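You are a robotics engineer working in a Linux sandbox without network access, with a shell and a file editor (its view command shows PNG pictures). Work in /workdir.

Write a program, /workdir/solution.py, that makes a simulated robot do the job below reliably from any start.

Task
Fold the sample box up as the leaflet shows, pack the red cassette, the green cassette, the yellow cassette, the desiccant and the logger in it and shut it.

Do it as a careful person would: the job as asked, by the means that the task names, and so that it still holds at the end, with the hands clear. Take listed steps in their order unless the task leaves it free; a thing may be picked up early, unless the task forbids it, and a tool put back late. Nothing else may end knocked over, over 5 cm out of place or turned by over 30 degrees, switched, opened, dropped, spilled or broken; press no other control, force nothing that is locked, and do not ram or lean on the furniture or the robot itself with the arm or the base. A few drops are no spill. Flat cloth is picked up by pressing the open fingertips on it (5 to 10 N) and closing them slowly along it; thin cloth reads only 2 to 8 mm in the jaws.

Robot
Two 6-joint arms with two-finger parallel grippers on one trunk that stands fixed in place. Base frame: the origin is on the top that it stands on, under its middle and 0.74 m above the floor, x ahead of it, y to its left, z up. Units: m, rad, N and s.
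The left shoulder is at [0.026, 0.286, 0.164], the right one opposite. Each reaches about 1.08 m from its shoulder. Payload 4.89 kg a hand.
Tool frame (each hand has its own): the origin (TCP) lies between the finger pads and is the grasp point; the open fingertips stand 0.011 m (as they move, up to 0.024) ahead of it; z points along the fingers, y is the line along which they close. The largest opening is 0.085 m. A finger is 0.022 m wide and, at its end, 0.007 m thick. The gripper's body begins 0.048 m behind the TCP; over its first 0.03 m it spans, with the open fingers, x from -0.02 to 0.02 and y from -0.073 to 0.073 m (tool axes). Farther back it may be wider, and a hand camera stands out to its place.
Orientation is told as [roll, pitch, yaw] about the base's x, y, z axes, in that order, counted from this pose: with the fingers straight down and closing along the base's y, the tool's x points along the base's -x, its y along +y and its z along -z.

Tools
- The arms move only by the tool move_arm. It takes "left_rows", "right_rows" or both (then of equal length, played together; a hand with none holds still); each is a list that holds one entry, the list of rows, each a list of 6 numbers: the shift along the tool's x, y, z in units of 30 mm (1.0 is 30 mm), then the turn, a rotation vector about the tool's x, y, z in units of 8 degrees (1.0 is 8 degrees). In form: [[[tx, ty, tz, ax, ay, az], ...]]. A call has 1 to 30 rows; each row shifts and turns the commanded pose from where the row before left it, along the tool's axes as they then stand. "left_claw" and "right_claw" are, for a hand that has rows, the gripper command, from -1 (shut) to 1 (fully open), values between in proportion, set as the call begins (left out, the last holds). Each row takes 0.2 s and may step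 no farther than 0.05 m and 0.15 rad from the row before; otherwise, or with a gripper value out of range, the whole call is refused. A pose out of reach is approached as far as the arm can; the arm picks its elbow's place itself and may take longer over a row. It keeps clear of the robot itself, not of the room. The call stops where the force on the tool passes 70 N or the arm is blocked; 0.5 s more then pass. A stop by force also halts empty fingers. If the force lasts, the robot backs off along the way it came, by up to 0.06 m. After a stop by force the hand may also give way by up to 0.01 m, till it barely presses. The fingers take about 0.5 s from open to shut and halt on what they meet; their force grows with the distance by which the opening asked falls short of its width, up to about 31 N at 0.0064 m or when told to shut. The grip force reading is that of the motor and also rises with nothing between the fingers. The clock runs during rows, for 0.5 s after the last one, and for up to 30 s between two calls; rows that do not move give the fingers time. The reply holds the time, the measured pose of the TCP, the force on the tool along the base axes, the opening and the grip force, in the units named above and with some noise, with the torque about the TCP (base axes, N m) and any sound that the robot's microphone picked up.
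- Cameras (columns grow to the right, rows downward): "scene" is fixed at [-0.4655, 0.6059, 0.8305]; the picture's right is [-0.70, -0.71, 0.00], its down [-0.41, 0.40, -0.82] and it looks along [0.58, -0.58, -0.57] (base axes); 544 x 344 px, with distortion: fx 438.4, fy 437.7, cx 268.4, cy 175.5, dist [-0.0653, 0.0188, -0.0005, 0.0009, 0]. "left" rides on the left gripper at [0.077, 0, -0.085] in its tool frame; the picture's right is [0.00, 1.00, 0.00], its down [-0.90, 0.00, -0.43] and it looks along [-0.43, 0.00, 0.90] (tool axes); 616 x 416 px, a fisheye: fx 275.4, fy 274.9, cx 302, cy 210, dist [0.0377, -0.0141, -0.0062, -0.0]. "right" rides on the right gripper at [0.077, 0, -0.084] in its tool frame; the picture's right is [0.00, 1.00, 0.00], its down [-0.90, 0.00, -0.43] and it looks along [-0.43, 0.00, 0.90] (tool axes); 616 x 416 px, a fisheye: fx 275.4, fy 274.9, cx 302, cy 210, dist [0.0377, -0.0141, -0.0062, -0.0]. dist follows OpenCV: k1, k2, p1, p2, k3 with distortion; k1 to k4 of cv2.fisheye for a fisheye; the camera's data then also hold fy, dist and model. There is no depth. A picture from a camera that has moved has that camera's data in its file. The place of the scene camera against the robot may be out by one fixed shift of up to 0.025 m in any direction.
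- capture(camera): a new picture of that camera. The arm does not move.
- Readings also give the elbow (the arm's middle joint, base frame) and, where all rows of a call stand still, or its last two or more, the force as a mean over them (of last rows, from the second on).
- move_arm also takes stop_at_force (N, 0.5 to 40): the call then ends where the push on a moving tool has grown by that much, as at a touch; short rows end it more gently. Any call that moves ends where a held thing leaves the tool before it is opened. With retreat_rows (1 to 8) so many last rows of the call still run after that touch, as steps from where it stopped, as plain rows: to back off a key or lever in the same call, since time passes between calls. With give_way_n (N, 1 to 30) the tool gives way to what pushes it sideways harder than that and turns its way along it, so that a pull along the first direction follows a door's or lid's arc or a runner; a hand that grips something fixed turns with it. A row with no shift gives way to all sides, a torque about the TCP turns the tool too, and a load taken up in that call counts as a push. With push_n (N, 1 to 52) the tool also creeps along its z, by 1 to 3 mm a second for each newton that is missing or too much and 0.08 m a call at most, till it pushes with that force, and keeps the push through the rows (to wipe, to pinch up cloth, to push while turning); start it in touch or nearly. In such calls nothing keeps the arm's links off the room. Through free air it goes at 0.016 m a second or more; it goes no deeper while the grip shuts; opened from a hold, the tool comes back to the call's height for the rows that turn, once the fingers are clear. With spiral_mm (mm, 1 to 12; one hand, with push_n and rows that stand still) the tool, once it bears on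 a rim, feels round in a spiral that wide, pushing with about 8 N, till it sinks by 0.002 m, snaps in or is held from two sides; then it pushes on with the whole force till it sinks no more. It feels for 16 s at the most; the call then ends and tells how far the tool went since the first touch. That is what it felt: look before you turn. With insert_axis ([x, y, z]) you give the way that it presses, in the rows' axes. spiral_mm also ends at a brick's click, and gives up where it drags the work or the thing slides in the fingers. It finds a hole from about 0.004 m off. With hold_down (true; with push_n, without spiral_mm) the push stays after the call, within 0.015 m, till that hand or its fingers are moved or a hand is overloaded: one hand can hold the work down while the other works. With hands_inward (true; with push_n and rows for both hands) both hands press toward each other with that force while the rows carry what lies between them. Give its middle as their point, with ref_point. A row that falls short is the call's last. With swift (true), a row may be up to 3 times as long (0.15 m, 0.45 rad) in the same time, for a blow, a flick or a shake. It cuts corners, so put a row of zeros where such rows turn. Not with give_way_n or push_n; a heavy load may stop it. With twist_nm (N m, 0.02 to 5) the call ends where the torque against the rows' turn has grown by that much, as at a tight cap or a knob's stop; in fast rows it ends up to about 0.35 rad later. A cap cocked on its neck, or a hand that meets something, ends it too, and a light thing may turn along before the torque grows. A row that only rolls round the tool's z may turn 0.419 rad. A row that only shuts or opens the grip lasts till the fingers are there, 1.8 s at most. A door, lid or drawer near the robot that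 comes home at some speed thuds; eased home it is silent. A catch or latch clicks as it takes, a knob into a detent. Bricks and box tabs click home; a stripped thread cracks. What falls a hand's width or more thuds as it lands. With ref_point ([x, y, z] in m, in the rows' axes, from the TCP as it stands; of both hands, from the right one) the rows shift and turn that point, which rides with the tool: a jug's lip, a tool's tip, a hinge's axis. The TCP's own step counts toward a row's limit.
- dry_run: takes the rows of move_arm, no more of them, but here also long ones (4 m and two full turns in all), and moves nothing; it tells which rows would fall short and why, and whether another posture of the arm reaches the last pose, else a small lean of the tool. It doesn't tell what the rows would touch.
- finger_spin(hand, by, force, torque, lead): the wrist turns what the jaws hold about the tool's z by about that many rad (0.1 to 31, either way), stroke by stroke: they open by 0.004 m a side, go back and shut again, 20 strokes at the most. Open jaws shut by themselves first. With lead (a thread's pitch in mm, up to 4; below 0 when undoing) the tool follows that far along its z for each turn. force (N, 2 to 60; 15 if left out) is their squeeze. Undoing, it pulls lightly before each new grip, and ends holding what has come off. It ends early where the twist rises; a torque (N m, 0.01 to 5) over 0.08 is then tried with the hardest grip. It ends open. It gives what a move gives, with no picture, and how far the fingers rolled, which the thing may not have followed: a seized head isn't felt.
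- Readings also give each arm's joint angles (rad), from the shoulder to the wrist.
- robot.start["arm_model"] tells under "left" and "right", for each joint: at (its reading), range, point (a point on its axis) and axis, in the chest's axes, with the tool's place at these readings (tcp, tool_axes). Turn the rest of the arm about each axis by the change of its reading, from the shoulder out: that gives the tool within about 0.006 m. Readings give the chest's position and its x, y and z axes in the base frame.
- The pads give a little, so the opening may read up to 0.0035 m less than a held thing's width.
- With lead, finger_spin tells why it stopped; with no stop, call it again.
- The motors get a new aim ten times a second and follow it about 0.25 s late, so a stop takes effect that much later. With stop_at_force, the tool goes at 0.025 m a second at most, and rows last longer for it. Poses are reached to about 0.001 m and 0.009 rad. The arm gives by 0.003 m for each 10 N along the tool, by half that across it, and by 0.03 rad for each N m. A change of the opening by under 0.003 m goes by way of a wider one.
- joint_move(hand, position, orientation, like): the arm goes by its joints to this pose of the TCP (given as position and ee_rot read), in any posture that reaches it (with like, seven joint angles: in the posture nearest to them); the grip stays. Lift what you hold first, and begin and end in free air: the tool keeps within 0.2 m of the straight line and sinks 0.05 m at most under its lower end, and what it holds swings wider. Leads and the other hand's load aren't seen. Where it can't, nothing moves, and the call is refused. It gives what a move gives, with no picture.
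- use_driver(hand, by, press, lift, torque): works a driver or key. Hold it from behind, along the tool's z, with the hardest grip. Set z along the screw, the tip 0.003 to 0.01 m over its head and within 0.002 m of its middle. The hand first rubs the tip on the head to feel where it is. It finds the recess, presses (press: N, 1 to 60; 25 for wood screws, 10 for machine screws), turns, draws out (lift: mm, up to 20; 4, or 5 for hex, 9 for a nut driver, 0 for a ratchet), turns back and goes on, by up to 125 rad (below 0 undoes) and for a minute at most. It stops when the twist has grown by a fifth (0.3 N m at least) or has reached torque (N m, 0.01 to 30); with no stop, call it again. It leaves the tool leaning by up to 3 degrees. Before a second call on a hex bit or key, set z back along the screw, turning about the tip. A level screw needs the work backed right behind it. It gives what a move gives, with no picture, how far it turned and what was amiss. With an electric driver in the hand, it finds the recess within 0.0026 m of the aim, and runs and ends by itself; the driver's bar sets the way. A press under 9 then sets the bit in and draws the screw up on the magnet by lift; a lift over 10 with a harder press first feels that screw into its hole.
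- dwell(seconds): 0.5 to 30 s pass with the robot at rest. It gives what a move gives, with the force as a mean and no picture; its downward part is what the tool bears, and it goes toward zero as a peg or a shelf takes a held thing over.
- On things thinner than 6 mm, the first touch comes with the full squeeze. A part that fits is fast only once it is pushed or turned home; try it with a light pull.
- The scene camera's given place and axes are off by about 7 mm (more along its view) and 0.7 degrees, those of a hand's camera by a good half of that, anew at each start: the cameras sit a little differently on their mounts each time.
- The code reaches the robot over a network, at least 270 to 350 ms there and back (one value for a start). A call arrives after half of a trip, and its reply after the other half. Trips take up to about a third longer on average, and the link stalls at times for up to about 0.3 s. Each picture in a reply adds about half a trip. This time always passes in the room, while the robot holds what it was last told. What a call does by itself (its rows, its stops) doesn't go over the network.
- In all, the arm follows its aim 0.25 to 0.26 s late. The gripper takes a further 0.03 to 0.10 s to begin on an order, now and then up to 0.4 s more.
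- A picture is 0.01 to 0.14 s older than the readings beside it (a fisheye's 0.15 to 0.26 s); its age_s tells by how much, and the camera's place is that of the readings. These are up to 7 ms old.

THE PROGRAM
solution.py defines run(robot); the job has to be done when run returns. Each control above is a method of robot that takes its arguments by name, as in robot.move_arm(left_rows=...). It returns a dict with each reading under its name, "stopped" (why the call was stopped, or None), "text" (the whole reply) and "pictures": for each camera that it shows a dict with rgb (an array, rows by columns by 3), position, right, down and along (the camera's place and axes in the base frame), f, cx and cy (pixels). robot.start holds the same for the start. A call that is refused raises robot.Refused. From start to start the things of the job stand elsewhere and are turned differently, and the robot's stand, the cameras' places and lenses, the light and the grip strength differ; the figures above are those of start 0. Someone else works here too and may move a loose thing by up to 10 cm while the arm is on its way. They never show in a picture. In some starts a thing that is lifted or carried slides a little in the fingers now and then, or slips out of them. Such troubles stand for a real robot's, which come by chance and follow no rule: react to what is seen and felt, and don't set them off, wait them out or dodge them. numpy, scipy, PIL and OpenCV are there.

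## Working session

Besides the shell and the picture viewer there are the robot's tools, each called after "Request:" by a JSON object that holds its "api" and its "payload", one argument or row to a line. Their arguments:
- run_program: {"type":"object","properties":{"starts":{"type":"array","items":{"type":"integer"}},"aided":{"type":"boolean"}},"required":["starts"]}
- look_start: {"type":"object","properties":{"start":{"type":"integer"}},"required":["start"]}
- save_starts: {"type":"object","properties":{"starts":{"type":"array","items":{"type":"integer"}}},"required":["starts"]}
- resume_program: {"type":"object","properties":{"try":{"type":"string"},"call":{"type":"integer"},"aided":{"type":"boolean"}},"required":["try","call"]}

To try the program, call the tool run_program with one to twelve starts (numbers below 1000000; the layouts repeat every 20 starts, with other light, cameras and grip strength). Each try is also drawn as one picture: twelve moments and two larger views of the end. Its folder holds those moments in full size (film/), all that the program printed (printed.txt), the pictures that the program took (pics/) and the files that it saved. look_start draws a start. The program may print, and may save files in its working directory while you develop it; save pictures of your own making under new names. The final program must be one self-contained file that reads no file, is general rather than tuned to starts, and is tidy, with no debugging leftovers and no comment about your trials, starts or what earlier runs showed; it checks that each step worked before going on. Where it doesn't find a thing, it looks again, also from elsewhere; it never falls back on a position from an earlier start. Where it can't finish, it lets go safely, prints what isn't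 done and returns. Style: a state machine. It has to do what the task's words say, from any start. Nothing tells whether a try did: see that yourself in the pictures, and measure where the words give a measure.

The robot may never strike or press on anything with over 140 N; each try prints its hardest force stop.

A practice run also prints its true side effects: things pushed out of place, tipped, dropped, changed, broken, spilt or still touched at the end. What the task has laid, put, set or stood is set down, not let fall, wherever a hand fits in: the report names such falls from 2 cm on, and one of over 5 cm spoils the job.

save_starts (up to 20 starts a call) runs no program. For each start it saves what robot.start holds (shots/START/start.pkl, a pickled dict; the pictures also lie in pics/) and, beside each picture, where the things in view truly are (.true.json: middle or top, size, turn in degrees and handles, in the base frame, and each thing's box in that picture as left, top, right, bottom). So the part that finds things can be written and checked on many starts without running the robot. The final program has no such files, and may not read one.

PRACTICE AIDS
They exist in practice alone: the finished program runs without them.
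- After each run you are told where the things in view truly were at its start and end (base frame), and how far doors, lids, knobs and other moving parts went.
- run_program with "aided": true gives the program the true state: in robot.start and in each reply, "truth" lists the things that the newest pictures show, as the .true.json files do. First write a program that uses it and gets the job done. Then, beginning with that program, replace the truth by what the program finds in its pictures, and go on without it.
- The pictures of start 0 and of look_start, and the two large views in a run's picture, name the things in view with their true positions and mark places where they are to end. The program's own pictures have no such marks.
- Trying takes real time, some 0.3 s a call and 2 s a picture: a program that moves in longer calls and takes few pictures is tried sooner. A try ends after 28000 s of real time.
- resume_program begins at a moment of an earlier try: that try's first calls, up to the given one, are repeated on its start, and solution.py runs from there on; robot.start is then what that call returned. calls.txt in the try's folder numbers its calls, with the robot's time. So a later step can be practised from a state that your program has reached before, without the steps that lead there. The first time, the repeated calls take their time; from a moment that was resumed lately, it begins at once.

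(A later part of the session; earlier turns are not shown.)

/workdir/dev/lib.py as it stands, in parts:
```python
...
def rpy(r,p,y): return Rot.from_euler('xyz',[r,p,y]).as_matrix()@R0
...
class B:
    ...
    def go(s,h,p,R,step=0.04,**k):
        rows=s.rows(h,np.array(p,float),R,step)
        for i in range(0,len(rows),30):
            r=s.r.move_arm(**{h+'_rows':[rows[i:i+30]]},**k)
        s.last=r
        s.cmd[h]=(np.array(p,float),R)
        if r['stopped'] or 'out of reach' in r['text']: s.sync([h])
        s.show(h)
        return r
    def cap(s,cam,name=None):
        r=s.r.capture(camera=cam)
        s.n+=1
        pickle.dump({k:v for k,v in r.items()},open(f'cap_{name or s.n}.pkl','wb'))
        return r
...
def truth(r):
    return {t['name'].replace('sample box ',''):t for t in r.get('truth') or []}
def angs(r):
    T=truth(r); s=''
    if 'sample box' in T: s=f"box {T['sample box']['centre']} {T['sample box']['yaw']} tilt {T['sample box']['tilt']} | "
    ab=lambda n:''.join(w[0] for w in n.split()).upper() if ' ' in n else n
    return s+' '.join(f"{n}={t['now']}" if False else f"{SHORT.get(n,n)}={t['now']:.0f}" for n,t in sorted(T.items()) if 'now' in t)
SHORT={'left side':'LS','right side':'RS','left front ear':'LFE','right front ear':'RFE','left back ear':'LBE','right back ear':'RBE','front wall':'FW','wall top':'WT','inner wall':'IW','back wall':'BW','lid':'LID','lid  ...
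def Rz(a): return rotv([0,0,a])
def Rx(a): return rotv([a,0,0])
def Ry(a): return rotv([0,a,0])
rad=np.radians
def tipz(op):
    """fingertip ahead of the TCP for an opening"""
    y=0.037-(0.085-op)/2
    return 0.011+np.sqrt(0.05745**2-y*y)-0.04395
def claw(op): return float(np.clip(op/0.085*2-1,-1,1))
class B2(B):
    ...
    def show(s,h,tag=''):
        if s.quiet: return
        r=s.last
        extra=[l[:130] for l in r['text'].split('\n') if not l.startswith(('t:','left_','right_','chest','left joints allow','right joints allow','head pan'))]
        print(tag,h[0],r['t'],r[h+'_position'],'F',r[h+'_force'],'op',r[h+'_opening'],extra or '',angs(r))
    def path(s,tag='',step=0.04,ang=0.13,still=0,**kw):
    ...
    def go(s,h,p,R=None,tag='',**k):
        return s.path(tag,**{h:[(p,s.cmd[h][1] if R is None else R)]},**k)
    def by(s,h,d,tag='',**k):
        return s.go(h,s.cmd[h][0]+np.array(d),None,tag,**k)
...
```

```bash
cd /workdir; d=$(ls -d runs/*/ | tail -1); cut -c1-330 $d/printed.txt
```

```text
 r 3.1 [0.4492, -0.6992, 0.3502] F [-0.2, 1.5, 0.9] op 0.0852  box [0.149, -0.244, 0.002] -163.0 tilt 0 | FLAP=0
 l 6.0 [0.3, -0.0014, 0.2498] F [0.5, 0.1, 0.3] op 0.0852  box [0.149, -0.244, 0.002] -163.0 tilt 0 | FW=-0 IW=0 LBE=0 LFE=-0 LS=0 RFE=-0 WT=-0
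 l 8.2 [0.146, -0.1682, 0.0983] F [0.2, 0.2, 0.3] op 0.0852  box [0.149, -0.244, 0.002] -163.0 tilt 0 | BW=-0 FW=-0 IW=0 LBE=0 LFE=-0 LS=0 RFE=-0 RS=0 WT=-0
 l 9.8 [0.1469, -0.1667, 0.0234] F [0.3, -0.2, -0.4] op 0.0852  box [0.149, -0.244, 0.002] -163.0 tilt 0 | BW=-0 FW=-0 IW=0 LBE=0 LFE=-0 LS=0 RFE=-0 RS=0 WT=-0
 l 11.3 [0.1459, -0.1668, 0.0154] F [0.2, 0.4, 0.4] op 0.0852 ["stopped in row 4 (left hand): the force on the tool changed by as much as was asked; the commanded pose now lies on the row's line"] box [0.149, -0.244, 0.002] -163.0 tilt 0 | BW=-0 FW=0 IW=-0 LBE=-0 LFE=0 LS=0 RFE=0 RS=0 WT=-0
 l 15.3 [0.2003, -0.0271, 0.0135] F [-1.5, -4.3, 10.5] op 0.0872  box [0.171, -0.119, 0.002] -174.0 tilt 0 | BW=-0 FW=0 IW=0 LBE=-0 LFE=0 LS=0 RFE=0 RS=0 WT=0
 l 16.6 [0.1999, -0.026, 0.0183] F [-0.2, 0.5, -0.5] op 0.0849 ['stopped in row 1 (left hand): the held thing left the tool; the commanded pose is now the measured one'] box [0.171, -0.118, 0.002] -174.0 tilt 0 | BW=-0 FW=0 IW=0 LBE=-0 LFE=0 LS=0 RFE=0 RS=0 WT=0
 l 17.8 [0.1996, -0.0258, 0.0685] F [0.0, -0.4, 0.4] op 0.0849  box [0.171, -0.118, 0.002] -174.0 tilt 0 | BW=-0 FW=0 IW=0 LBE=-0 LFE=0 LS=0 RFE=0 RS=0 WT=0
grip l 19.8 [0.1995, -0.0259, 0.0682] F [0.2, 0.2, 0.0] op 0.0002  box [0.171, -0.118, 0.002] -174.0 tilt 0 | BW=-0 FW=0 IW=0 LBE=-0 LFE=0 LS=0 RFE=0 RS=0 WT=0
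 l 21.1 [0.1643, -0.0498, 0.0389] F [-0.4, -0.5, -0.6] op 0.0002  box [0.171, -0.118, 0.002] -174.0 tilt 0 | BW=-0 FW=0 IW=0 LBE=-0 LFE=0 LS=0 RFE=0 RS=0 WT=0
 l 22.7 [0.1646, -0.0511, 0.0292] F [0.0, 0.3, 2.6] op 0.0002 ["stopped in row 4 (left hand): the force on the tool changed by as much as was asked; the commanded pose now lies on the row's line"] box [0.171, -0.119, 0.002] -174.0 tilt 0 | BW=0 FW=0 IW=0 LBE=0 LFE=0 LS=0 RFE=0 RS=0 WT=0
 l 24.7 [0.1647, -0.052, 0.0287] F [-0.9, 5.7, 13.4] op 0.0002  box [0.171, -0.12, 0.002] -174.0 tilt 0 | BW=0 FW=0 IW=0 LBE=0 LFE=0 LS=0 RFE=0 RS=0 WT=0
 r 27.3 [0.3184, -0.3976, 0.3301] F [-0.4, 0.7, -0.3] op 0.0306  box [0.171, -0.12, 0.002] -174.0 tilt 0 | BW=0 FW=0 IW=0 LBE=0 LFE=0 LS=0 RFE=0 RS=0 WT=0
 r 29.7 [0.2991, -0.1984, 0.2005] F [0.6, -0.3, 0.2] op 0.0306  box [0.171, -0.12, 0.002] -174.0 tilt 0 | BW=0 FW=0 IW=0 LBE=0 LFE=0 LS=0 RFE=0 RS=0 WT=0
 r 31.2 [0.2974, -0.1569, 0.1258] F [0.4, 0.6, 0.4] op 0.0306  box [0.171, -0.12, 0.002] -174.0 tilt 0 | BW=0 FW=0 IW=0 LBE=0 LFE=0 LS=0 RFE=0 RS=0 WT=0
 r 34.3 [0.2981, -0.1546, 0.0351] F [-0.1, -0.1, -0.4] op 0.0306  box [0.171, -0.12, 0.002] -174.0 tilt 0 | BW=0 FW=0 IW=0 LBE=-0 LFE=0 LW=0 LS=0 RFE=0 RS=0 WT=0
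table r 36.1 [0.2991, -0.155, 0.0261] F [-0.1, 0.2, 0.6] op 0.0306 ["stopped in row 5 (right hand): the force on the tool changed by as much as was asked; the commanded pose now lies on the row's lin"] box [0.171, -0.12, 0.002] -174.0 tilt 0 | BW=0 FW=0 IW=0 LBE=-0 LFE=0 LW=0 LS=0 RFE=0 RS=0 WT=0
 r 37.5 [0.2992, -0.155, 0.0272] F [0.5, 0.9, -0.6] op 0.0306  box [0.171, -0.12, 0.002] -174.0 tilt 0 | BW=0 FW=0 IW=0 LBE=-0 LFE=0 LW=0 LS=0 RFE=0 RS=0 WT=0
edge r 40.2 [0.2927, -0.1563, 0.0288] F [-0.4, 0.3, 0.7] op 0.0306 ["stopped in row 9 (right hand): the force on the tool changed by as much as was asked; the commanded pose now lies on the row's lin"] box [0.171, -0.12, 0.002] -174.0 tilt 0 | BW=0 FW=0 IW=0 LBE=0 LFE=0 LW=0 LS=0 RFE=0 RS=0 WT=0
 r 41.6 [0.2929, -0.1563, 0.0286] F [-0.4, -0.2, 2.3] op 0.0299  box [0.171, -0.12, 0.002] -174.0 tilt 0 | BW=0 FW=0 IW=0 LBE=0 LFE=0 LW=0 LS=-0 RFE=0 RS=0 WT=0
th3 r 43.0 [0.2928, -0.156, 0.0303] F [0.6, 0.3, 0.0] op 0.0302  box [0.171, -0.12, 0.002] -174.0 tilt 0 | BW=0 FW=0 IW=0 LBE=0 LFE=0 LW=0 LS=0 RFE=0 RS=0 WT=0
th6 r 44.3 [0.2929, -0.1559, 0.0338] F [-0.2, 0.8, -0.8] op 0.0302  box [0.171, -0.12, 0.002] -174.0 tilt 0 | BW=0 FW=0 IW=0 LBE=0 LFE=0 LW=0 LS=0 RFE=0 RS=0 WT=0
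th10 r 45.9 [0.2926, -0.1554, 0.0362] F [0.1, 0.4, 0.2] op 0.0302  box [0.171, -0.12, 0.002] -174.0 tilt 0 | BW=0 FW=0 IW=0 LBE=0 LFE=0 LW=0 LS=0 RFE=0 RS=0 WT=0
th15 r 47.5 [0.2912, -0.1553, 0.0402] F [0.9, -0.4, -0.9] op 0.0302  box [0.171, -0.12, 0.002] -174.0 tilt 0 | BW=0 FW=0 IW=0 LBE=0 LFE=0 LW=0 LS=0 RFE=0 RS=0 WT=0
th20 r 49.1 [0.2888, -0.1562, 0.0444] F [-0.1, 0.4, -0.1] op 0.0302  box [0.171, -0.12, 0.002] -174.0 tilt 0 | BW=0 FW=0 IW=0 LBE=0 LFE=0 LW=0 LS=0 RFE=0 RS=0 WT=0
th25 r 50.7 [0.2878, -0.1561, 0.048] F [0.4, -0.5, 0.5] op 0.0302  box [0.171, -0.12, 0.002] -174.0 tilt 0 | BW=0 FW=0 IW=0 LBE=0 LFE=0 LW=0 LS=0 RFE=0 RS=0 WT=0
th30 r 52.3 [0.2869, -0.156, 0.0511] F [0.4, 0.0, -0.7] op 0.0302  box [0.171, -0.12, 0.002] -174.0 tilt 0 | BW=0 FW=0 IW=0 LBE=0 LFE=0 LW=0 LS=0 RFE=0 RS=0 WT=0
th40 r 54.1 [0.2813, -0.1565, 0.0591] F [-0.4, 0.4, 0.1] op 0.0302  box [0.171, -0.12, 0.002] -174.0 tilt 0 | BW=0 FW=0 IW=0 LBE=0 LFE=0 LW=0 LS=0 RFE=0 RS=0 WT=0
th50 r 55.9 [0.2752, -0.1574, 0.0665] F [1.2, -0.4, 0.2] op 0.0302  box [0.171, -0.12, 0.002] -174.0 tilt 0 | BW=0 FW=0 IW=0 LBE=0 LFE=0 LW=0 LS=0 RFE=0 RS=0 WT=0
 r 58.7 [0.304, -0.1548, 0.0653] F [-0.2, -0.5, 1.2] op 0.0302  box [0.171, -0.12, 0.002] -174.0 tilt 0 | BW=0 FW=0 IW=0 LBE=0 LFE=0 LW=0 LS=0 RFE=0 RS=0 WT=0
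 r 64.5 [0.304, -0.1548, 0.0653] F [-0.7, 0.2, 0.4] op 0.0302  box [0.171, -0.12, 0.002] -174.0 tilt 0 | BW=0 FW=0 IW=0 LBE=0 LFE=0 LW=0 LS=0 RFE=0 RS=0 WT=0
 r 70.3 [0.304, -0.1548, 0.0653] F [0.8, 0.5, -0.2] op 0.0302  box [0.171, -0.12, 0.002] -174.0 tilt 0 | BW=0 FW=0 IW=0 LBE=0 LFE=0 LW=0 LS=0 RFE=0 RS=0 WT=0
 r 76.0 [0.304, -0.1548, 0.0653] F [-0.9, 0.0, -0.8] op 0.0302  box [0.172, -0.12, 0.002] -174.0 tilt 0 | BW=0 FW=0 IW=0 LBE=0 LFE=0 LW=0 LS=0 RFE=0 RS=0 WT=0
```

```bash
cd /workdir; python3 - <<'E'
s=open('dev/lib.py').read()
s=s.replace("""        print(tag,h[0],r['t'],r[h+'_position'],'F',r[h+'_force'],'op',r[h+'_opening'],extra or '',angs(r))""",
"""        ex=' '.join(extra).replace('the force on the tool changed by as much as was asked','TOUCH').split('; the commanded')[0].replace('stopped in row','stop').replace(' (right hand)','').replace(' (left hand)','')
        log(tag,h[0],' '.join(f'{v*1000:.1f}' for v in r[h+'_position']),'F',*r[h+'_force'],f"op{r[h+'_opening']*1000:.1f}",ex,'|',angs(r))""")
s=s.replace("""s=f"box {T['sample box']['centre']} {T['sample box']['yaw']} tilt {T['sample box']['tilt']} | \"""","""t=T['sample box']; s=f"B({t['centre'][0]*1000:.0f},{t['centre'][1]*1000:.0f},{t['yaw']%360-180:.0f}{',tilt%s'%t['tilt'] if t['tilt'] else ''}) \"""")
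s=s.replace("if 'now' in t)","if 'now' in t and abs(t['now'])>=0.8)")
s+='''
def log(*a):
    with open('log.txt','a') as f: print(*a,file=f)
def box(r):
    t=truth(r)['sample box']; return np.array(t['centre'][:2]+[0]),rad(t['yaw']+180)
'''
open('dev/lib.py','w').write(s)
E
cat > last.sh <<'E'
#!/bin/bash
d=$(ls -d /workdir/runs/*/ | sort -V | tail -1); echo $d; cat $d/log.txt | cut -c1-${1:-220}
E
chmod +x last.sh
cat > solution.py <<'E'
import sys; sys.path.insert(0,'/workdir/dev')
from lib import *
def run(robot):
    b=B2(robot)
    b.cap('left'); b.last=b.cap('right')
    c,a=np.array([0.1715,-0.12,0]),rad(6)
    def trial(name,op,Rl,pt,lift0,F):
        log('==',name)
        def pose(X,Y,Z):
            R=Rz(a)@Rl
            return c+Rz(a)@[X,Y,Z]-R@pt(R),R
        b.quiet=True
        b.path(right=[pose(0.16,-0.05,0.07)],right_claw=claw(op))
        b.path(right=[pose(0.137,-0.05,0.006)],still=2)
        b.quiet=False
        b.by('right',[0,0,-0.02],step=0.002,stop_at_force=2,tag='table')
        b.by('right',[0,0,lift0],still=2)
        b.by('right',Rz(a)@[-0.012,0,0],step=0.001,stop_at_force=F,tag='edge')
        b.by('right',Rz(a)@[-0.0005,0,0],still=2)
        p0,R0_=b.cmd['right']
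        for th in (4,10,20):
            b.go('right',p0+Rz(a)@[-0.0495*(1-np.cos(rad(th))),0,0.0495*np.sin(rad(th))],R0_,step=0.003,still=2,tag=f'th{th}')
        b.by('right',Rz(a)@[0.02,0,0.0],step=0.005,still=2,tag='rel')
    def pad(op): return lambda R: np.array([0,np.sign((Rz(a)@[1,0,0])@R[:,1])*op/2,tipz(op)])
    def back(op): return lambda R: np.array([0,-np.sign((Rz(a)@[1,0,0])@R[:,1])*(op/2+0.007),tipz(op)])
    trial('pad open',0.085,Ry(0.045)@rpy(0,0,np.pi/2),pad(0.085),0,5)
    trial('back closed',0.0,Ry(0.0)@rpy(0,0,np.pi/2),back(0),0,5)
E
```

```text
(no output)
```

Request:
{"api": "resume_program", "payload": {
  "try": "005_start11",
  "call": 16,
  "aided": true
}}

```text
start 11: the program ran to its end; ended at 66 s after 22 calls; force stops 0; side effects: sample box is still touched; picture: runs/006_start11/film.png
truly, at the start (base frame, m): sample box middle [0.149, -0.244, 0.002], turned -163.0 degrees; red cassette middle [0.44, 0.359, 0.016], turned -123.0 degrees; sample box inside top [0.149, -0.246, 0.003], turned -163.0 degrees; green cassette middle [0.416, 0.028, 0.016], turned -44.0 degrees; yellow cassette middle [0.335, 0.054, 0.016], turned -41.0 degrees; desiccant middle [0.335, 0.224, 0.015], turned 68.0 degrees; logger middle [0.575, 0.084, 0.01], turned 126.0 degrees; leaflet middle [0.48, -0.339, 0.133], turned -89.0 degrees; salt pot middle [0.459, 0.115, 0.03], turned -79.0 degrees; weighing dish middle [0.579, 0.275, 0.012], turned -95.0 degrees; spare beaker middle [0.518, -0.005, 0.048], turned -93.0 degrees; sample box left back ear middle [0.283, -0.32, 0.002], turned to 0.0 degrees (shut 90.0, open 0.0); sample box left side middle [0.251, -0.213, 0.002], turned to 0.0 degrees (shut 90.0, open 0.0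); sample box left lid wing middle [0.306, -0.428, 0.002], turned to 0.0 degrees (shut 90.0, open 0.0); sample box left front ear middle [0.218, -0.106, 0.002], turned to -0.0 degrees (shut 90.0, open 0.0); sample box back wall middle [0.182, -0.351, 0.002], turned to -0.0 degrees (shut 90.0, open 0.0)
truly, at the end (base frame, m): sample box middle [0.171, -0.12, 0.002], turned -174.0 degrees; red cassette middle [0.44, 0.359, 0.016], turned -123.0 degrees; sample box inside top [0.172, -0.122, 0.003], turned -174.0 degrees; green cassette middle [0.416, 0.028, 0.016], turned -44.0 degrees; yellow cassette middle [0.335, 0.054, 0.016], turned -41.0 degrees; logger middle [0.575, 0.084, 0.01], turned 126.0 degrees; sample box front wall middle [0.159, -0.009, 0.002], turned to 0.0 degrees (shut 90.0, open 0.0); sample box wall top middle [0.156, 0.019, 0.002], turned to 0.1 degrees (shut 90.0, open 0.0); sample box left side middle [0.277, -0.109, 0.002], turned to 0.0 degrees (shut 90.0, open 0.0); sample box left back ear middle [0.29, -0.219, 0.002], turned to 0.1 degrees (shut 90.0, open 0.0); sample box inner wall middle [0.153, 0.047, 0.002], turned to 0.1 degrees (shut 90.0, open 0.0); sample box left front ear middle [0.265, 0.003, 0.002], turned to 0.2 degrees (shut 90.0, open 0.0); sample box right front ear middle [0.053, -0.02, 0.002], turned to 0.1 degrees (shut 90.0, open 0.0); sample box right side middle [0.065, -0.132, 0.002], turned to 0.0 degrees (shut 90.0, open 0.0); sample box back wall middle [0.184, -0.231, 0.002], turned to 0.0 degrees (shut 90.0, open 0.0); sample box left lid wing middle [0.292, -0.33, 0.002], turned to 0.0 degrees (shut 90.0, open 0.0)
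truly, parts that move: sample box left back ear turns from 90 (shut) to 0 (open) degrees: 0 at the start, 0 to 0.1 on the way, 0.1 at the end; sample box left side turns from 90 (shut) to 0 (open) degrees: 0 at the start, 0 to 0.2 on the way, 0 at the end; sample box left lid wing turns from 90 (shut) to 0 (open) degrees: 0 at the start, 0 to 0 on the way, 0 at the end; sample box left front ear turns from 90 (shut) to 0 (open) degrees: -0 at the start, -0 to 0.2 on the way, 0.2 at the end; sample box back wall turns from 90 (shut) to 0 (open) degrees: -0 at the start, -0.1 to -0 on the way, 0 at the end; sample box lid flap turns from 90 (shut) to 0 (open) degrees: 0 at the start, 0 to 0 on the way, 0 at the end; sample box inner wall turns from 90 (shut) to 0 (open) degrees: 0 at the start, 0 to 0.1 on the way, 0.1 at the end; sample box wall top turns from 90 (shut) to 0 (open) degrees: -0 at the start, -0 to 0.2 on the way, 0.1 at the end
```

```bash
cd /workdir; ./last.sh
```

```text
/workdir/runs/006_start11/
== pad open
table r 270.9 -157.8 12.9 F -0.6 -0.5 0.7 op85.1 stop 4: TOUCH | B(171,-120,6) 
 r 270.9 -157.8 12.9 F -0.6 0.0 0.5 op85.1  | B(171,-120,6) 
edge r 263.9 -158.6 15.0 F 0.0 -0.2 2.4 op85.1 stop 10: TOUCH | B(171,-120,6) 
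 r 264.2 -158.5 15.0 F 0.5 -0.3 3.4 op85.6  | B(171,-120,6) 
th4 r 263.1 -158.5 17.0 F -0.1 -0.2 -0.4 op85.3  | B(171,-120,6) 
th10 r 263.1 -158.5 21.9 F 0.8 -0.6 0.1 op85.3  | B(171,-120,6) 
th20 r 261.1 -158.2 30.3 F -0.1 -0.3 -0.3 op85.3  | B(171,-120,6) 
rel r 279.8 -157.8 30.1 F -0.4 0.1 -0.5 op85.3  | B(171,-120,6) 
== back closed
table r 320.1 -155.2 24.0 F 0.4 -0.5 0.6 op0.1 stop 4: TOUCH | B(171,-120,6) 
 r 320.1 -155.2 24.1 F -0.4 -0.6 -1.1 op0.1  | B(171,-120,6) 
edge r 311.6 -155.2 26.6 F 0.4 -1.1 4.1 op0.1 stop 11: TOUCH | B(171,-120,6) 
 r 311.6 -155.2 26.3 F -0.2 -0.8 5.3 op0.1  | B(171,-120,6) 
th4 r 311.4 -155.8 28.0 F 0.6 0.0 0.1 op0.1  | B(171,-120,6) 
th10 r 310.0 -154.8 33.0 F -0.3 -0.1 -0.5 op0.1  | B(171,-120,6) 
th20 r 309.4 -156.1 41.8 F 0.2 -0.1 0.0 op0.1  | B(171,-120,6) 
rel r 328.1 -153.5 41.4 F 0.6 0.2 -0.1 op0.1  | B(171,-120,6) 
```

```bash
cd /workdir; cat > solution.py <<'E'
import sys; sys.path.insert(0,'/workdir/dev')
from lib import *
def run(robot):
    b=B2(robot)
    b.cap('left'); b.last=b.cap('right')
    c,a=np.array([0.1715,-0.12,0]),rad(6)
    def trial(name,op,Rl,pt,lift0,Y=-0.05):
        log('==',name)
        R=Rz(a)@Rl
        def pose(X,Y,Z):
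            return c+Rz(a)@[X,Y,Z]-R@pt(R),R
        def rep(tag):
            p,Rm=b.pose('right'); q=Rz(-a)@(p+Rm@pt(R)-c)*1000; F=Rz(-a)@b.last['right_force']
            log(tag,q.round(1),F.round(1),b.last['right_opening'],angs(b.last),b.last['stopped'] or '')
        b.quiet=True
        b.path(right=[pose(0.16,Y,0.07)],right_claw=claw(op))
        b.path(right=[pose(0.136,Y,0.006)],still=2)
        b.path(right=[pose(0.136,Y,lift0)],still=5,step=0.002); rep('down')
        for X in np.arange(0.134,0.1235,-0.001):
            b.path(right=[pose(X,Y,lift0)],still=5); rep(f'{X:.3f}')
        b.path(right=[pose(X,Y,0.004)],still=5); rep(f'up')
        b.path(right=[pose(X,Y,0.01)],still=5); rep(f'up')
    def pad(op): return lambda R: np.array([0,np.sign((Rz(a)@[1,0,0])@R[:,1])*op/2,tipz(op)])
    def back(op): return lambda R: np.array([0,-np.sign((Rz(a)@[1,0,0])@R[:,1])*(op/2+0.007),tipz(op)])
    trial('back closed',0.0,Ry(0.0)@rpy(0,0,np.pi/2),back(0),-0.0005)
    trial('pad open',0.085,Ry(0.06)@rpy(0,0,np.pi/2),pad(0.085),0.0005)
    b.by('right',[0.03,0,0.03]); b.cap('right')
E
```

```text
(no output)
```

Request:
{"api": "resume_program", "payload": {
  "try": "005_start11",
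  "call": 16,
  "aided": true
}}

```text
start 11: the program ran to its end; ended at 96 s after 36 calls; force stops 0; side effects: sample box is still touched; picture: runs/007_start11/film.png
truly, at the start (base frame, m): sample box middle [0.149, -0.244, 0.002], turned -163.0 degrees; red cassette middle [0.44, 0.359, 0.016], turned -123.0 degrees; sample box inside top [0.149, -0.246, 0.003], turned -163.0 degrees; green cassette middle [0.416, 0.028, 0.016], turned -44.0 degrees; yellow cassette middle [0.335, 0.054, 0.016], turned -41.0 degrees; desiccant middle [0.335, 0.224, 0.015], turned 68.0 degrees; logger middle [0.575, 0.084, 0.01], turned 126.0 degrees; leaflet middle [0.48, -0.339, 0.133], turned -89.0 degrees; salt pot middle [0.459, 0.115, 0.03], turned -79.0 degrees; weighing dish middle [0.579, 0.275, 0.012], turned -95.0 degrees; spare beaker middle [0.518, -0.005, 0.048], turned -93.0 degrees; sample box left back ear middle [0.283, -0.32, 0.002], turned to 0.0 degrees (shut 90.0, open 0.0); sample box left side middle [0.251, -0.213, 0.002], turned to 0.0 degrees (shut 90.0, open 0.0); sample box left lid wing middle [0.306, -0.428, 0.002], turned to 0.0 degrees (shut 90.0, open 0.0); sample box left front ear middle [0.218, -0.106, 0.002], turned to -0.0 degrees (shut 90.0, open 0.0); sample box back wall middle [0.182, -0.351, 0.002], turned to -0.0 degrees (shut 90.0, open 0.0)
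truly, at the end (base frame, m): sample box middle [0.167, -0.121, 0.002], turned -176.0 degrees; red cassette middle [0.44, 0.359, 0.016], turned -123.0 degrees; sample box inside top [0.167, -0.122, 0.003], turned -176.0 degrees; green cassette middle [0.416, 0.028, 0.016], turned -44.0 degrees; yellow cassette middle [0.335, 0.054, 0.016], turned -41.0 degrees; logger middle [0.575, 0.084, 0.01], turned 126.0 degrees; sample box front wall middle [0.159, -0.009, 0.002], turned to 0.0 degrees (shut 90.0, open 0.0); sample box left side middle [0.273, -0.114, 0.002], turned to 0.5 degrees (shut 90.0, open 0.0); sample box wall top middle [0.157, 0.019, 0.002], turned to 0.1 degrees (shut 90.0, open 0.0); sample box left back ear middle [0.28, -0.225, 0.002], turned to 0.0 degrees (shut 90.0, open 0.0); sample box inner wall middle [0.156, 0.047, 0.002], turned to 0.1 degrees (shut 90.0, open 0.0); sample box left front ear middle [0.266, -0.001, 0.002], turned to 0.2 degrees (shut 90.0, open 0.0); sample box right front ear middle [0.053, -0.015, 0.002], turned to 0.1 degrees (shut 90.0, open 0.0); sample box right side middle [0.06, -0.128, 0.002], turned to 0.0 degrees (shut 90.0, open 0.0); sample box back wall middle [0.174, -0.232, 0.002], turned to 0.0 degrees (shut 90.0, open 0.0); sample box left lid wing middle [0.278, -0.335, 0.002], turned to 0.0 degrees (shut 90.0, open 0.0)
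truly, parts that move: sample box left back ear turns from 90 (shut) to 0 (open) degrees: 0 at the start, 0 to 0 on the way, 0 at the end; sample box left side turns from 90 (shut) to 0 (open) degrees: 0 at the start, 0 to 4.2 on the way, 0.5 at the end; sample box left lid wing turns from 90 (shut) to 0 (open) degrees: 0 at the start, 0 to 0 on the way, 0 at the end; sample box left front ear turns from 90 (shut) to 0 (open) degrees: -0 at the start, -0 to 0.2 on the way, 0.2 at the end; sample box back wall turns from 90 (shut) to 0 (open) degrees: -0 at the start, -0 to -0 on the way, 0 at the end; sample box front wall turns from 90 (shut) to 0 (open) degrees: 0 at the start, 0 to 0 on the way, 0 at the end; sample box wall top turns from 90 (shut) to 0 (open) degrees: 0.2 at the start, 0.1 to 0.2 on the way, 0.1 at the end; sample box inner wall turns from 90 (shut) to 0 (open) degrees: 0.1 at the start, 0.1 to 0.1 on the way, 0.1 at the end
```

```bash
cd /workdir; ./last.sh
```

```text
/workdir/runs/007_start11/
== back closed
down [135.8 -48.4  -0.2] [-1.2 -1.4  2.5] 0.0 B(171,-120,6)  
0.134 [133.5 -48.   -0.2] [-0.4  0.1  0.1] 0.0 B(171,-120,6)  
0.133 [132.8 -47.8  -0.6] [ 1.3 -0.1  1.8] 0.0 B(171,-120,6)  
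0.132 [132.3 -47.7  -0.6] [ 2.1 -0.4  2.8] 0.0 B(171,-120,6)  
0.131 [130.4 -47.3  -0.3] [ 0.6 -0.3  0. ] 0.0 B(171,-120,6)  
0.130 [130.1 -47.4  -0.3] [ 2.8 -1.7 -0.6] 0.0 B(171,-120,6)  
0.129 [130.2 -47.4  -0.4] [ 2.4 -0.4  2. ] 0.0 B(171,-120,6)  
0.128 [128.7 -47.7  -0.4] [ 4.3 -2.3  1.5] 0.0 B(170,-120,6)  
0.127 [128.5 -47.8  -0.4] [ 6.  -1.2  1.8] 0.0 B(170,-120,6)  
0.126 [127.7 -48.1  -0.4] [ 5.4 -1.5  2. ] 0.0 B(170,-120,6)  
0.125 [126.3 -48.6  -0.2] [ 6.8 -3.1  0.9] 0.0 B(169,-120,5)  
0.124 [125.5 -48.7  -0.4] [ 7.7 -3.1  1.3] 0.0 B(168,-120,5)  
up [124.8 -48.5   2.7] [ 3.5 -2.5 -1.7] 0.0 B(168,-120,5) LS=3 
up [123.7 -47.6   8.9] [0.1 0.6 0.1] 0.0 B(168,-120,5)  
== pad open
down [134.6 -46.7   0. ] [-0.4 -0.1  1.1] 0.0853 B(168,-120,5)  
0.134 [133.7 -47.7   0.3] [ 0.5  0.8 -0.4] 0.0853 B(168,-120,5)  
0.133 [132.9 -47.5   0. ] [1.4 0.2 1.4] 0.0853 B(168,-120,5)  
0.132 [132.5 -47.3   0. ] [2.  0.3 3.3] 0.0853 B(168,-120,5)  
0.131 [130.4 -48.    0.2] [0.2 0.8 0.3] 0.0853 B(168,-120,5)  
0.130 [129.8 -47.4   0.1] [1.5 0.3 2.7] 0.0853 B(168,-120,5)  
0.129 [128.7 -48.5   0.2] [0.  0.  0.8] 0.0853 B(168,-120,5)  
0.128 [127.7 -48.2  -0.1] [ 1.2 -0.4  0.4] 0.0853 B(168,-120,5)  
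0.127 [126.6 -48.1   0.1] [ 0.5 -0.8  0. ] 0.0853 B(168,-120,5)  
0.126 [126.3 -48.5   0. ] [1.7 1.4 1.9] 0.0853 B(168,-121,4)  
0.125 [126.2 -48.7   0. ] [ 6.  -2.   0.4] 0.0853 B(168,-121,4)  
0.124 [124.9 -49.1   0.1] [ 4.3 -1.9 -0.2] 0.0853 B(167,-120,4)  
up [124.3 -49.4   3.2] [ 5.4 -2.7 -1.6] 0.0853 B(167,-121,4) LS=4 
up [123.7 -48.8   8.6] [-0.3  0.5  0.4] 0.0853 B(167,-121,4)  
```

```bash
cd /workdir; cat > solution.py <<'E'
import sys; sys.path.insert(0,'/workdir/dev')
from lib import *
def run(robot):
    b=B2(robot)
    b.cap('left'); b.last=b.cap('right')
    c,a=np.array([0.1715,-0.12,0]),rad(6)
    b.quiet=True
    b.by('left',[0,0,0.03]); b.by('left',[0,0,0.01])
    R=Rz(a)@Rx(-0.3)@Ry(-0.15)@rpy(0,0,-np.pi/2)
    b.go('left',c+Rz(a)@[-0.01,0.0,0.04],R)
    b.quiet=False
    b.by('left',[0,0,-0.03],step=0.005,stop_at_force=3)
    b.by('left',[0,0,0],push_n=20,hold_down=True,still=5)
    c,a=box(b.last)
    def trial(name,op,Rl,pt,lift0,Y=-0.01):
        log('==',name)
        R=Rz(a)@Rl
        def pose(X,Y,Z):
            return c+Rz(a)@[X,Y,Z]-R@pt(R),R
        def rep(tag):
            p,Rm=b.pose('right'); q=Rz(-a)@(p+Rm@pt(R)-c)*1000; F=Rz(-a)@b.last['right_force']
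            log(tag,q.round(1),F.round(1),b.last['right_opening'],angs(b.last),b.last['stopped'] or '','REACH' if 'out of reach' in b.last['text'] else '')
        b.quiet=True
        b.path(right=[pose(0.16,Y,0.07)],right_claw=claw(op))
        b.path(right=[pose(0.136,Y,0.006)],still=2)
        b.path(right=[pose(0.136,Y,lift0)],still=5,step=0.002); rep('down')
        X=0.134
        while X>0.122:
            b.path(right=[pose(X,Y,lift0)],still=5,step=0.002)
            F=Rz(-a)@b.last['right_force']
            if F[0]>7: break
            X-=0.001
        rep('edge')
        L=X-0.0815
        for th in (3,6,9,12,16,20,25,30,40,50,60,70,80):
            b.path(right=[pose(0.0815+L*np.cos(rad(th)),Y,lift0+(L+0.002)*np.sin(rad(th))-0.01*max(0,th-30)/50)],still=5,step=0.003); rep(f'th{th}')
        b.cap('right')
        for X in (0.081,0.075,0.07,0.06):
            b.path(right=[pose(X,Y,0.035)],still=5,step=0.003); rep(f'X{X}')
            b.path(right=[pose(0.12,Y,0.035)],still=5,step=0.01); rep('rel')
            b.last=robot.dwell(seconds=10); rep('wait')
        for i in range(3): b.last=robot.dwell(seconds=30); rep('wait')
    def pad(op): return lambda R: np.array([0,np.sign((Rz(a)@[1,0,0])@R[:,1])*op/2,tipz(op)])
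    def back(op): return lambda R: np.array([0,-np.sign((Rz(a)@[1,0,0])@R[:,1])*(op/2+0.007),tipz(op)])
    trial('pad',0.05,Ry(0.09)@rpy(0,0,np.pi/2),pad(0.05),0.0003)
    b.by('right',[0.03,0,0.05]); b.cap('right')
E
```

```text
(no output)
```

Request:
{"api": "resume_program", "payload": {
  "try": "005_start11",
  "call": 16,
  "aided": true
}}

```text
start 11: the program ran to its end; ended at 254 s after 48 calls; force stops 0; side effects: sample box is still touched; picture: runs/008_start11/film.png
truly, at the start (base frame, m): sample box middle [0.149, -0.244, 0.002], turned -163.0 degrees; red cassette middle [0.44, 0.359, 0.016], turned -123.0 degrees; sample box inside top [0.149, -0.246, 0.003], turned -163.0 degrees; green cassette middle [0.416, 0.028, 0.016], turned -44.0 degrees; yellow cassette middle [0.335, 0.054, 0.016], turned -41.0 degrees; desiccant middle [0.335, 0.224, 0.015], turned 68.0 degrees; logger middle [0.575, 0.084, 0.01], turned 126.0 degrees; leaflet middle [0.48, -0.339, 0.133], turned -89.0 degrees; salt pot middle [0.459, 0.115, 0.03], turned -79.0 degrees; weighing dish middle [0.579, 0.275, 0.012], turned -95.0 degrees; spare beaker middle [0.518, -0.005, 0.048], turned -93.0 degrees; sample box left back ear middle [0.283, -0.32, 0.002], turned to 0.0 degrees (shut 90.0, open 0.0); sample box left side middle [0.251, -0.213, 0.002], turned to 0.0 degrees (shut 90.0, open 0.0); sample box left lid wing middle [0.306, -0.428, 0.002], turned to 0.0 degrees (shut 90.0, open 0.0); sample box left front ear middle [0.218, -0.106, 0.002], turned to -0.0 degrees (shut 90.0, open 0.0); sample box back wall middle [0.182, -0.351, 0.002], turned to -0.0 degrees (shut 90.0, open 0.0)
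truly, at the end (base frame, m): sample box middle [0.172, -0.123, 0.002], turned -174.0 degrees; sample box inside top [0.172, -0.124, 0.003], turned -174.0 degrees; green cassette middle [0.416, 0.028, 0.016], turned -44.0 degrees; yellow cassette middle [0.335, 0.054, 0.016], turned -41.0 degrees; logger middle [0.575, 0.084, 0.01], turned 126.0 degrees; sample box right side middle [0.066, -0.134, 0.002], turned to 0.1 degrees (shut 90.0, open 0.0); sample box left side middle [0.278, -0.111, 0.002], turned to 0.0 degrees (shut 90.0, open 0.0); sample box front wall middle [0.16, -0.012, 0.002], turned to 0.0 degrees (shut 90.0, open 0.0); sample box back wall middle [0.184, -0.234, 0.002], turned to 0.0 degrees (shut 90.0, open 0.0); sample box wall top middle [0.157, 0.017, 0.002], turned to 0.1 degrees (shut 90.0, open 0.0); sample box left back ear middle [0.29, -0.222, 0.002], turned to 0.1 degrees (shut 90.0, open 0.0); sample box right back ear middle [0.078, -0.245, 0.002], turned to 0.1 degrees (shut 90.0, open 0.0); sample box right front ear middle [0.054, -0.022, 0.002], turned to 0.1 degrees (shut 90.0, open 0.0); sample box left front ear middle [0.266, 0.001, 0.002], turned to 0.1 degrees (shut 90.0, open 0.0); sample box inner wall middle [0.154, 0.044, 0.002], turned to 0.1 degrees (shut 90.0, open 0.0); sample box lid middle [0.196, -0.34, 0.002], turned to -0.0 degrees (shut 90.0, open 0.0)
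truly, parts that move: sample box left back ear turns from 90 (shut) to 0 (open) degrees: 0 at the start, 0 to 0.1 on the way, 0.1 at the end; sample box left side turns from 90 (shut) to 0 (open) degrees: 0 at the start, 0 to 11 on the way, 0 at the end; sample box left lid wing turns from 90 (shut) to 0 (open) degrees: 0 at the start, 0 to 0 on the way, 0 at the end; sample box left front ear turns from 90 (shut) to 0 (open) degrees: -0 at the start, -0 to 0.2 on the way, 0.1 at the end; sample box back wall turns from 90 (shut) to 0 (open) degrees: -0 at the start, -0 to -0 on the way, 0 at the end; sample box front wall turns from 90 (shut) to 0 (open) degrees: 0 at the start, 0 to 0 on the way, 0 at the end; sample box wall top turns from 90 (shut) to 0 (open) degrees: 0.2 at the start, 0.1 to 0.2 on the way, 0.1 at the end; sample box inner wall turns from 90 (shut) to 0 (open) degrees: 0.1 at the start, 0.1 to 0.1 on the way, 0.1 at the end
```

```bash
cd /workdir; ./last.sh
```

```text
/workdir/runs/008_start11/
 l 161.4 -120.5 29.0 F 0.0 -0.4 1.6 op0.1 stop 3: TOUCH | B(171,-120,6) 
 l 162.0 -122.2 28.3 F -3.7 5.2 18.0 op0.1  | B(172,-121,6) 
== pad
down [135.3  -9.7   0.2] [-1.  -0.5  0.2] 0.0504 B(172,-122,6)   
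edge [130.   -9.2   0.8] [8.2 0.9 0.4] 0.0517 B(172,-122,6) LS=1  
th3 [129.9  -9.4   2.9] [ 7.1 -1.3 -0.1] 0.0511 B(172,-122,6) LS=3  
th6 [129.7  -9.3   5.1] [ 8.  -1.7 -0.7] 0.0511 B(172,-122,6) LS=6  
th9 [129.7  -9.4   7.6] [ 6.5 -2.1 -1.2] 0.0511 B(172,-122,6) LS=9  
th12 [128.8  -9.3   9.8] [ 8.9 -0.8 -1.6] 0.0511 B(172,-122,6) LS=11  
th16 [126.   -9.8  13.3] [-0.8  0.2  0.4] 0.0504 B(172,-122,6)   
th20 [125.2  -9.5  17.4] [ 0.9 -0.5 -0.9] 0.0504 B(172,-122,6)   
th25 [123.5  -9.8  20.5] [-0.1  0.4 -0.1] 0.0504 B(172,-122,6)   
th30 [120.8  -9.2  23.9] [ 0.3 -0.5  0.5] 0.0504 B(172,-122,6)   
th40 [117.3  -9.6  29.2] [ 0.4 -0.  -0.7] 0.0504 B(172,-122,6)   
th50 [111.9  -9.3  33.1] [-0.1  0.6  0.2] 0.0504 B(172,-122,6)   
th60 [104.9  -9.1  35.5] [ 0.3  0.4 -0.5] 0.0504 B(172,-122,6)   
th70 [ 97.6 -10.   38.1] [-0.4  0.2 -0.6] 0.0504 B(172,-122,6)   
th80 [90.1 -9.3 38.4] [ 0.4 -0.6 -0.2] 0.0504 B(172,-122,6)   
X0.081 [ 81.  -10.1  34.9] [ 1.  -2.2  2.1] 0.0504 B(172,-122,6)   
rel [120.1 -10.2  33.5] [ 1.  -0.4  0.1] 0.0504 B(172,-122,6)   
wait [120.1 -10.2  33.5] [ 0.8  0.1 -0.7] 0.0504 B(172,-122,6)   
X0.075 [ 76.  -10.2  35.2] [ 6.4 -5.4  1.6] 0.05 B(172,-122,6)   
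rel [119.   -9.7  34.1] [-0.1  0.4  0. ] 0.0505 B(173,-122,6)   
wait [119.   -9.7  34.1] [-0.2 -0.2  0.2] 0.0505 B(173,-122,6)   
X0.07 [ 73.1 -10.7  34.8] [12.2 -6.6  0.1] 0.0496 B(172,-122,6)   
rel [120.2  -9.1  32.8] [-0.4  0.7  0.3] 0.0501 B(173,-122,6)   
wait [120.2  -9.1  32.8] [ 0.5 -0.3  0.7] 0.0501 B(173,-122,6)   
X0.06 [ 65.1 -10.7  34. ] [21.8 -7.1 -1.6] 0.0489 B(170,-122,6)   
rel [120.1  -9.3  32.9] [-0.5  0.5  0.6] 0.0504 B(171,-122,6)   
wait [120.1  -9.3  32.9] [ 0.6 -0.7 -0.3] 0.0504 B(171,-122,6)   
wait [120.1  -9.3  32.8] [-0.   0.8  0.8] 0.0504 B(172,-122,6)   
wait [120.1  -9.3  32.9] [0.2 0.2 0.3] 0.0504 B(172,-123,6)   
wait [120.1  -9.3  32.8] [-0.2 -0.2 -0.2] 0.0504 B(172,-123,6)   
```

```bash
cd /workdir; cat > solution.py <<'E'
import sys; sys.path.insert(0,'/workdir/dev')
from lib import *
def run(robot):
    b=B2(robot)
    b.cap('left'); b.last=b.cap('right')
    c,a=np.array([0.1715,-0.12,0]),rad(6)
    b.quiet=True
    b.by('left',[0,0,0.03]); b.by('left',[0,0,0.01])
    R=Rz(a)@Rx(-0.3)@Ry(-0.15)@rpy(0,0,-np.pi/2)
    b.go('left',c+Rz(a)@[-0.04,0.0,0.04],R)
    b.quiet=False
    b.by('left',[0,0,-0.03],step=0.005,stop_at_force=3)
    b.by('left',[0,0,-0.008],step=0.003,still=5)
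    c,a=box(b.last)
    def trial(name,op,Rl,pt,lift0,Y=-0.01):
        log('==',name)
        R=Rz(a)@Rl
        def pose(X,Y,Z):
            return c+Rz(a)@[X,Y,Z]-R@pt(R),R
        def rep(tag):
            p,Rm=b.pose('right'); q=Rz(-a)@(p+Rm@pt(R)-c)*1000; F=Rz(-a)@b.last['right_force']
            log(tag,q.round(1),F.round(1),b.last['right_opening'],angs(b.last),b.last['stopped'] or '','REACH' if 'out of reach' in b.last['text'] else '')
        b.quiet=True
        b.path(right=[pose(0.16,Y,0.07)],right_claw=claw(op))
        b.path(right=[pose(0.132,Y,0.006)],still=2)
        b.path(right=[pose(0.132,Y,-0.002)],still=5,step=0.002); rep('down')
        b.path(right=[pose(0.132,Y,-0.005)],still=5,step=0.002); rep('down')
        L=0.041
        b.path(right=[pose(0.0815+L,Y,-0.005)],still=5,step=0.002); rep('edge')
        b.path(right=[pose(0.0815+L,Y,0)],still=5,step=0.002); rep('edge')
        for th in (10,20,30,40,50):
            b.path(right=[pose(0.0815+L*np.cos(rad(t)),Y,L*np.sin(rad(t))+0.001) for t in (th-5,th)],still=3,step=0.005); rep(f'th{th}')
        b.path(right=[pose(0.135,Y,0.04)],still=3,step=0.01); rep('rel')
        b.path(right=[pose(0.135,Y,0.007)],still=3,step=0.01); rep('rel')
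        for X,Z in ((0.12,0.01),(0.11,0.02),(0.095,0.035),(0.083,0.035),(0.07,0.035),(0.06,0.03)):
            b.path(right=[pose(X,Y,Z)],still=8,step=0.005); rep(f'X{X}')
            b.path(right=[pose(0.135,Y,Z)],still=2,step=0.01); rep('rel')
            b.last=robot.dwell(seconds=10); rep('wait')
        for i in range(3): b.last=robot.dwell(seconds=30); rep('wait')
    def pad(op): return lambda R: np.array([0,np.sign((Rz(a)@[1,0,0])@R[:,1])*op/2,tipz(op)])
    def back(op): return lambda R: np.array([0,-np.sign((Rz(a)@[1,0,0])@R[:,1])*(op/2+0.007),tipz(op)])
    trial('pad',0.06,Ry(0.075)@rpy(0,0,np.pi/2),pad(0.06),0.0003)
    b.by('right',[0.03,0,0.05]); b.cap('right')
E
```

```text
(no output)
```

Request:
{"api": "resume_program", "payload": {
  "try": "005_start11",
  "call": 16,
  "aided": true
}}

```text
start 11: the program ran to its end; ended at 264 s after 43 calls; force stops 0; side effects: sample box is still touched; picture: runs/009_start11/film.png
truly, at the start (base frame, m): sample box middle [0.149, -0.244, 0.002], turned -163.0 degrees; red cassette middle [0.44, 0.359, 0.016], turned -123.0 degrees; sample box inside top [0.149, -0.246, 0.003], turned -163.0 degrees; green cassette middle [0.416, 0.028, 0.016], turned -44.0 degrees; yellow cassette middle [0.335, 0.054, 0.016], turned -41.0 degrees; desiccant middle [0.335, 0.224, 0.015], turned 68.0 degrees; logger middle [0.575, 0.084, 0.01], turned 126.0 degrees; leaflet middle [0.48, -0.339, 0.133], turned -89.0 degrees; salt pot middle [0.459, 0.115, 0.03], turned -79.0 degrees; weighing dish middle [0.579, 0.275, 0.012], turned -95.0 degrees; spare beaker middle [0.518, -0.005, 0.048], turned -93.0 degrees; sample box left back ear middle [0.283, -0.32, 0.002], turned to 0.0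 degrees (shut 90.0, open 0.0); sample box left side middle [0.251, -0.213, 0.002], turned to 0.0 degrees (shut 90.0, open 0.0); sample box left lid wing middle [0.306, -0.428, 0.002], turned to 0.0 degrees (shut 90.0, open 0.0); sample box left front ear middle [0.218, -0.106, 0.002], turned to -0.0 degrees (shut 90.0, open 0.0); sample box back wall middle [0.182, -0.351, 0.002], turned to -0.0 degrees (shut 90.0, open 0.0)
truly, at the end (base frame, m): sample box middle [0.169, -0.121, 0.002], turned -174.0 degrees; red cassette middle [0.44, 0.359, 0.016], turned -123.0 degrees; sample box inside top [0.169, -0.123, 0.003], turned -174.0 degrees; green cassette middle [0.416, 0.028, 0.016], turned -44.0 degrees; yellow cassette middle [0.335, 0.054, 0.016], turned -41.0 degrees; logger middle [0.575, 0.084, 0.01], turned 126.0 degrees; sample box right side middle [0.063, -0.133, 0.002], turned to 0.1 degrees (shut 90.0, open 0.0); sample box left side middle [0.274, -0.11, 0.008], turned to 14.5 degrees (shut 90.0, open 0.0); sample box back wall middle [0.181, -0.232, 0.002], turned to 0.1 degrees (shut 90.0, open 0.0); sample box front wall middle [0.157, -0.01, 0.002], turned to 0.1 degrees (shut 90.0, open 0.0); sample box right back ear middle [0.075, -0.243, 0.002], turned to 0.1 degrees (shut 90.0, open 0.0); sample box right front ear middle [0.051, -0.021, 0.002], turned to 0.1 degrees (shut 90.0, open 0.0); sample box left back ear middle [0.286, -0.221, 0.008], turned to 0.1 degrees (shut 90.0, open 0.0); sample box wall top middle [0.154, 0.018, 0.002], turned to 0.1 degrees (shut 90.0, open 0.0); sample box left front ear middle [0.262, 0.002, 0.008], turned to 0.1 degrees (shut 90.0, open 0.0); sample box inner wall middle [0.151, 0.046, 0.002], turned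 to 0.1 degrees (shut 90.0, open 0.0)
truly, parts that move: sample box left back ear turns from 90 (shut) to 0 (open) degrees: 0 at the start, 0 to 0.2 on the way, 0.1 at the end; sample box left side turns from 90 (shut) to 0 (open) degrees: 0 at the start, 0 to 34.2 on the way, 14.5 at the end; sample box left lid wing turns from 90 (shut) to 0 (open) degrees: 0 at the start, 0 to 0 on the way, 0 at the end; sample box left front ear turns from 90 (shut) to 0 (open) degrees: -0 at the start, -0 to 0.2 on the way, 0.1 at the end; sample box back wall turns from 90 (shut) to 0 (open) degrees: -0 at the start, -0 to 0.1 on the way, 0.1 at the end; sample box front wall turns from 90 (shut) to 0 (open) degrees: 0 at the start, 0 to 0.3 on the way, 0.1 at the end; sample box wall top turns from 90 (shut) to 0 (open) degrees: 0.2 at the start, 0.1 to 0.2 on the way, 0.1 at the end; sample box inner wall turns from 90 (shut) to 0 (open) degrees: 0.1 at the start, 0.1 to 0.1 on the way, 0.1 at the end
```

```bash
cd /workdir; ./last.sh
```

```text
/workdir/runs/009_start11/
 l 132.1 -124.5 29.0 F 0.2 -0.7 1.4 op0.1 stop 3: TOUCH | B(171,-120,6) 
 l 131.8 -124.3 28.3 F 2.2 2.7 19.3 op0.1  | B(171,-120,6) 
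== pad
down [131.9  -9.2  -0.2] [-0.1 -1.1  4.6] 0.0604 B(171,-120,6)   
down [133.6  -9.   -1. ] [ 2.3 -2.3 10.3] 0.0615 B(171,-120,6)   
edge [126.8 -10.   -0.3] [14.5 -1.5  5.4] 0.0623 B(168,-121,6)   
edge [125.6 -10.4   1.5] [14.6 -0.6 -0.3] 0.0619 B(167,-121,6) LS=2  
th10 [125.1 -10.1   8.1] [ 9.8 -3.1 -0.8] 0.0615 B(167,-121,6) LS=10  
th20 [123.   -9.8  15.9] [ 9.  -1.6 -1.4] 0.0615 B(167,-121,6) LS=18  
th30 [119.7  -9.5  23. ] [10.9  0.2  0.2] 0.0615 B(167,-121,6) LS=27  
th40 [116.1  -9.7  29.1] [ 8.5 -0.8  1.1] 0.0615 B(167,-121,6) LS=34  
th50 [107.7  -9.9  32.5] [ 0.8 -0.3 -0.4] 0.0602 B(167,-121,6) LS=13  
rel [133.7 -10.3  40.6] [-0.4 -0.1  1.1] 0.0602 B(167,-121,6) LS=13  
rel [133.1  -9.7   7.1] [-0.1  0.7 -0.8] 0.0602 B(167,-121,6) LS=13  
X0.12 [123.5  -9.4  13.5] [12.5 -1.1  1.3] 0.0621 B(167,-121,6) LS=19  
rel [134.8 -10.5  11.2] [-0.5 -0.   0.2] 0.0605 B(167,-121,6) LS=15  
wait [134.8 -10.5  11.2] [-0.7  0.4 -0.4] 0.0605 B(168,-121,6) LS=15  
X0.11 [109.   -9.3  20.6] [-0.7 -0.1  1.3] 0.0605 B(168,-121,6) LS=15  
rel [133.   -8.9  20.1] [ 0.2 -0.4  0.4] 0.0605 B(168,-121,6) LS=15  
wait [132.9  -8.9  20.1] [-0.9  0.4  0.4] 0.0605 B(168,-121,6) LS=15  
X0.095 [ 93.7 -10.3  34.5] [ 0.4  0.8 -0.2] 0.0605 B(168,-121,6) LS=15  
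rel [133.7 -10.2  33.6] [ 0.1 -0.3  0.9] 0.0605 B(168,-121,6) LS=15  
wait [133.7 -10.1  33.6] [0.5 0.8 0.5] 0.0605 B(168,-121,6) LS=15  
X0.083 [82.1 -9.9 34.1] [-0.8  0.5 -1.5] 0.0605 B(168,-121,6) LS=15  
rel [133.6 -11.1  34.1] [ 0.2 -0.6  0.3] 0.0605 B(168,-121,6) LS=15  
wait [133.6 -11.1  34.1] [0.5 0.8 0.6] 0.0605 B(168,-121,6) LS=15  
X0.07 [68.6 -9.  33.5] [ 0.6 -0.6  0.5] 0.0605 B(168,-121,6) LS=15  
rel [132.2 -10.5  34. ] [-0.   0.9 -0.4] 0.0605 B(168,-121,6) LS=15  
wait [132.2 -10.5  34. ] [ 0.4  0.2 -0.4] 0.0605 B(169,-121,6) LS=15  
X0.06 [ 57.9 -10.9  29.1] [ 2.9 -5.   1. ] 0.0599 B(168,-121,6) LS=15  
rel [132.1 -10.1  28.5] [-0.4 -0.4 -0.2] 0.0605 B(169,-121,6) LS=15  
wait [132.  -10.1  28.5] [-0.8 -0.5  0.7] 0.0605 B(169,-121,6) LS=15  
wait [132.  -10.1  28.5] [-0.4  0.4  0. ] 0.0605 B(169,-121,6) LS=15  
wait [132.  -10.1  28.5] [ 0.2 -0.4  0.1] 0.0605 B(169,-121,6) LS=15  
wait [132.  -10.1  28.5] [ 0.4 -0.8  0.1] 0.0605 B(169,-121,6) LS=14  
```

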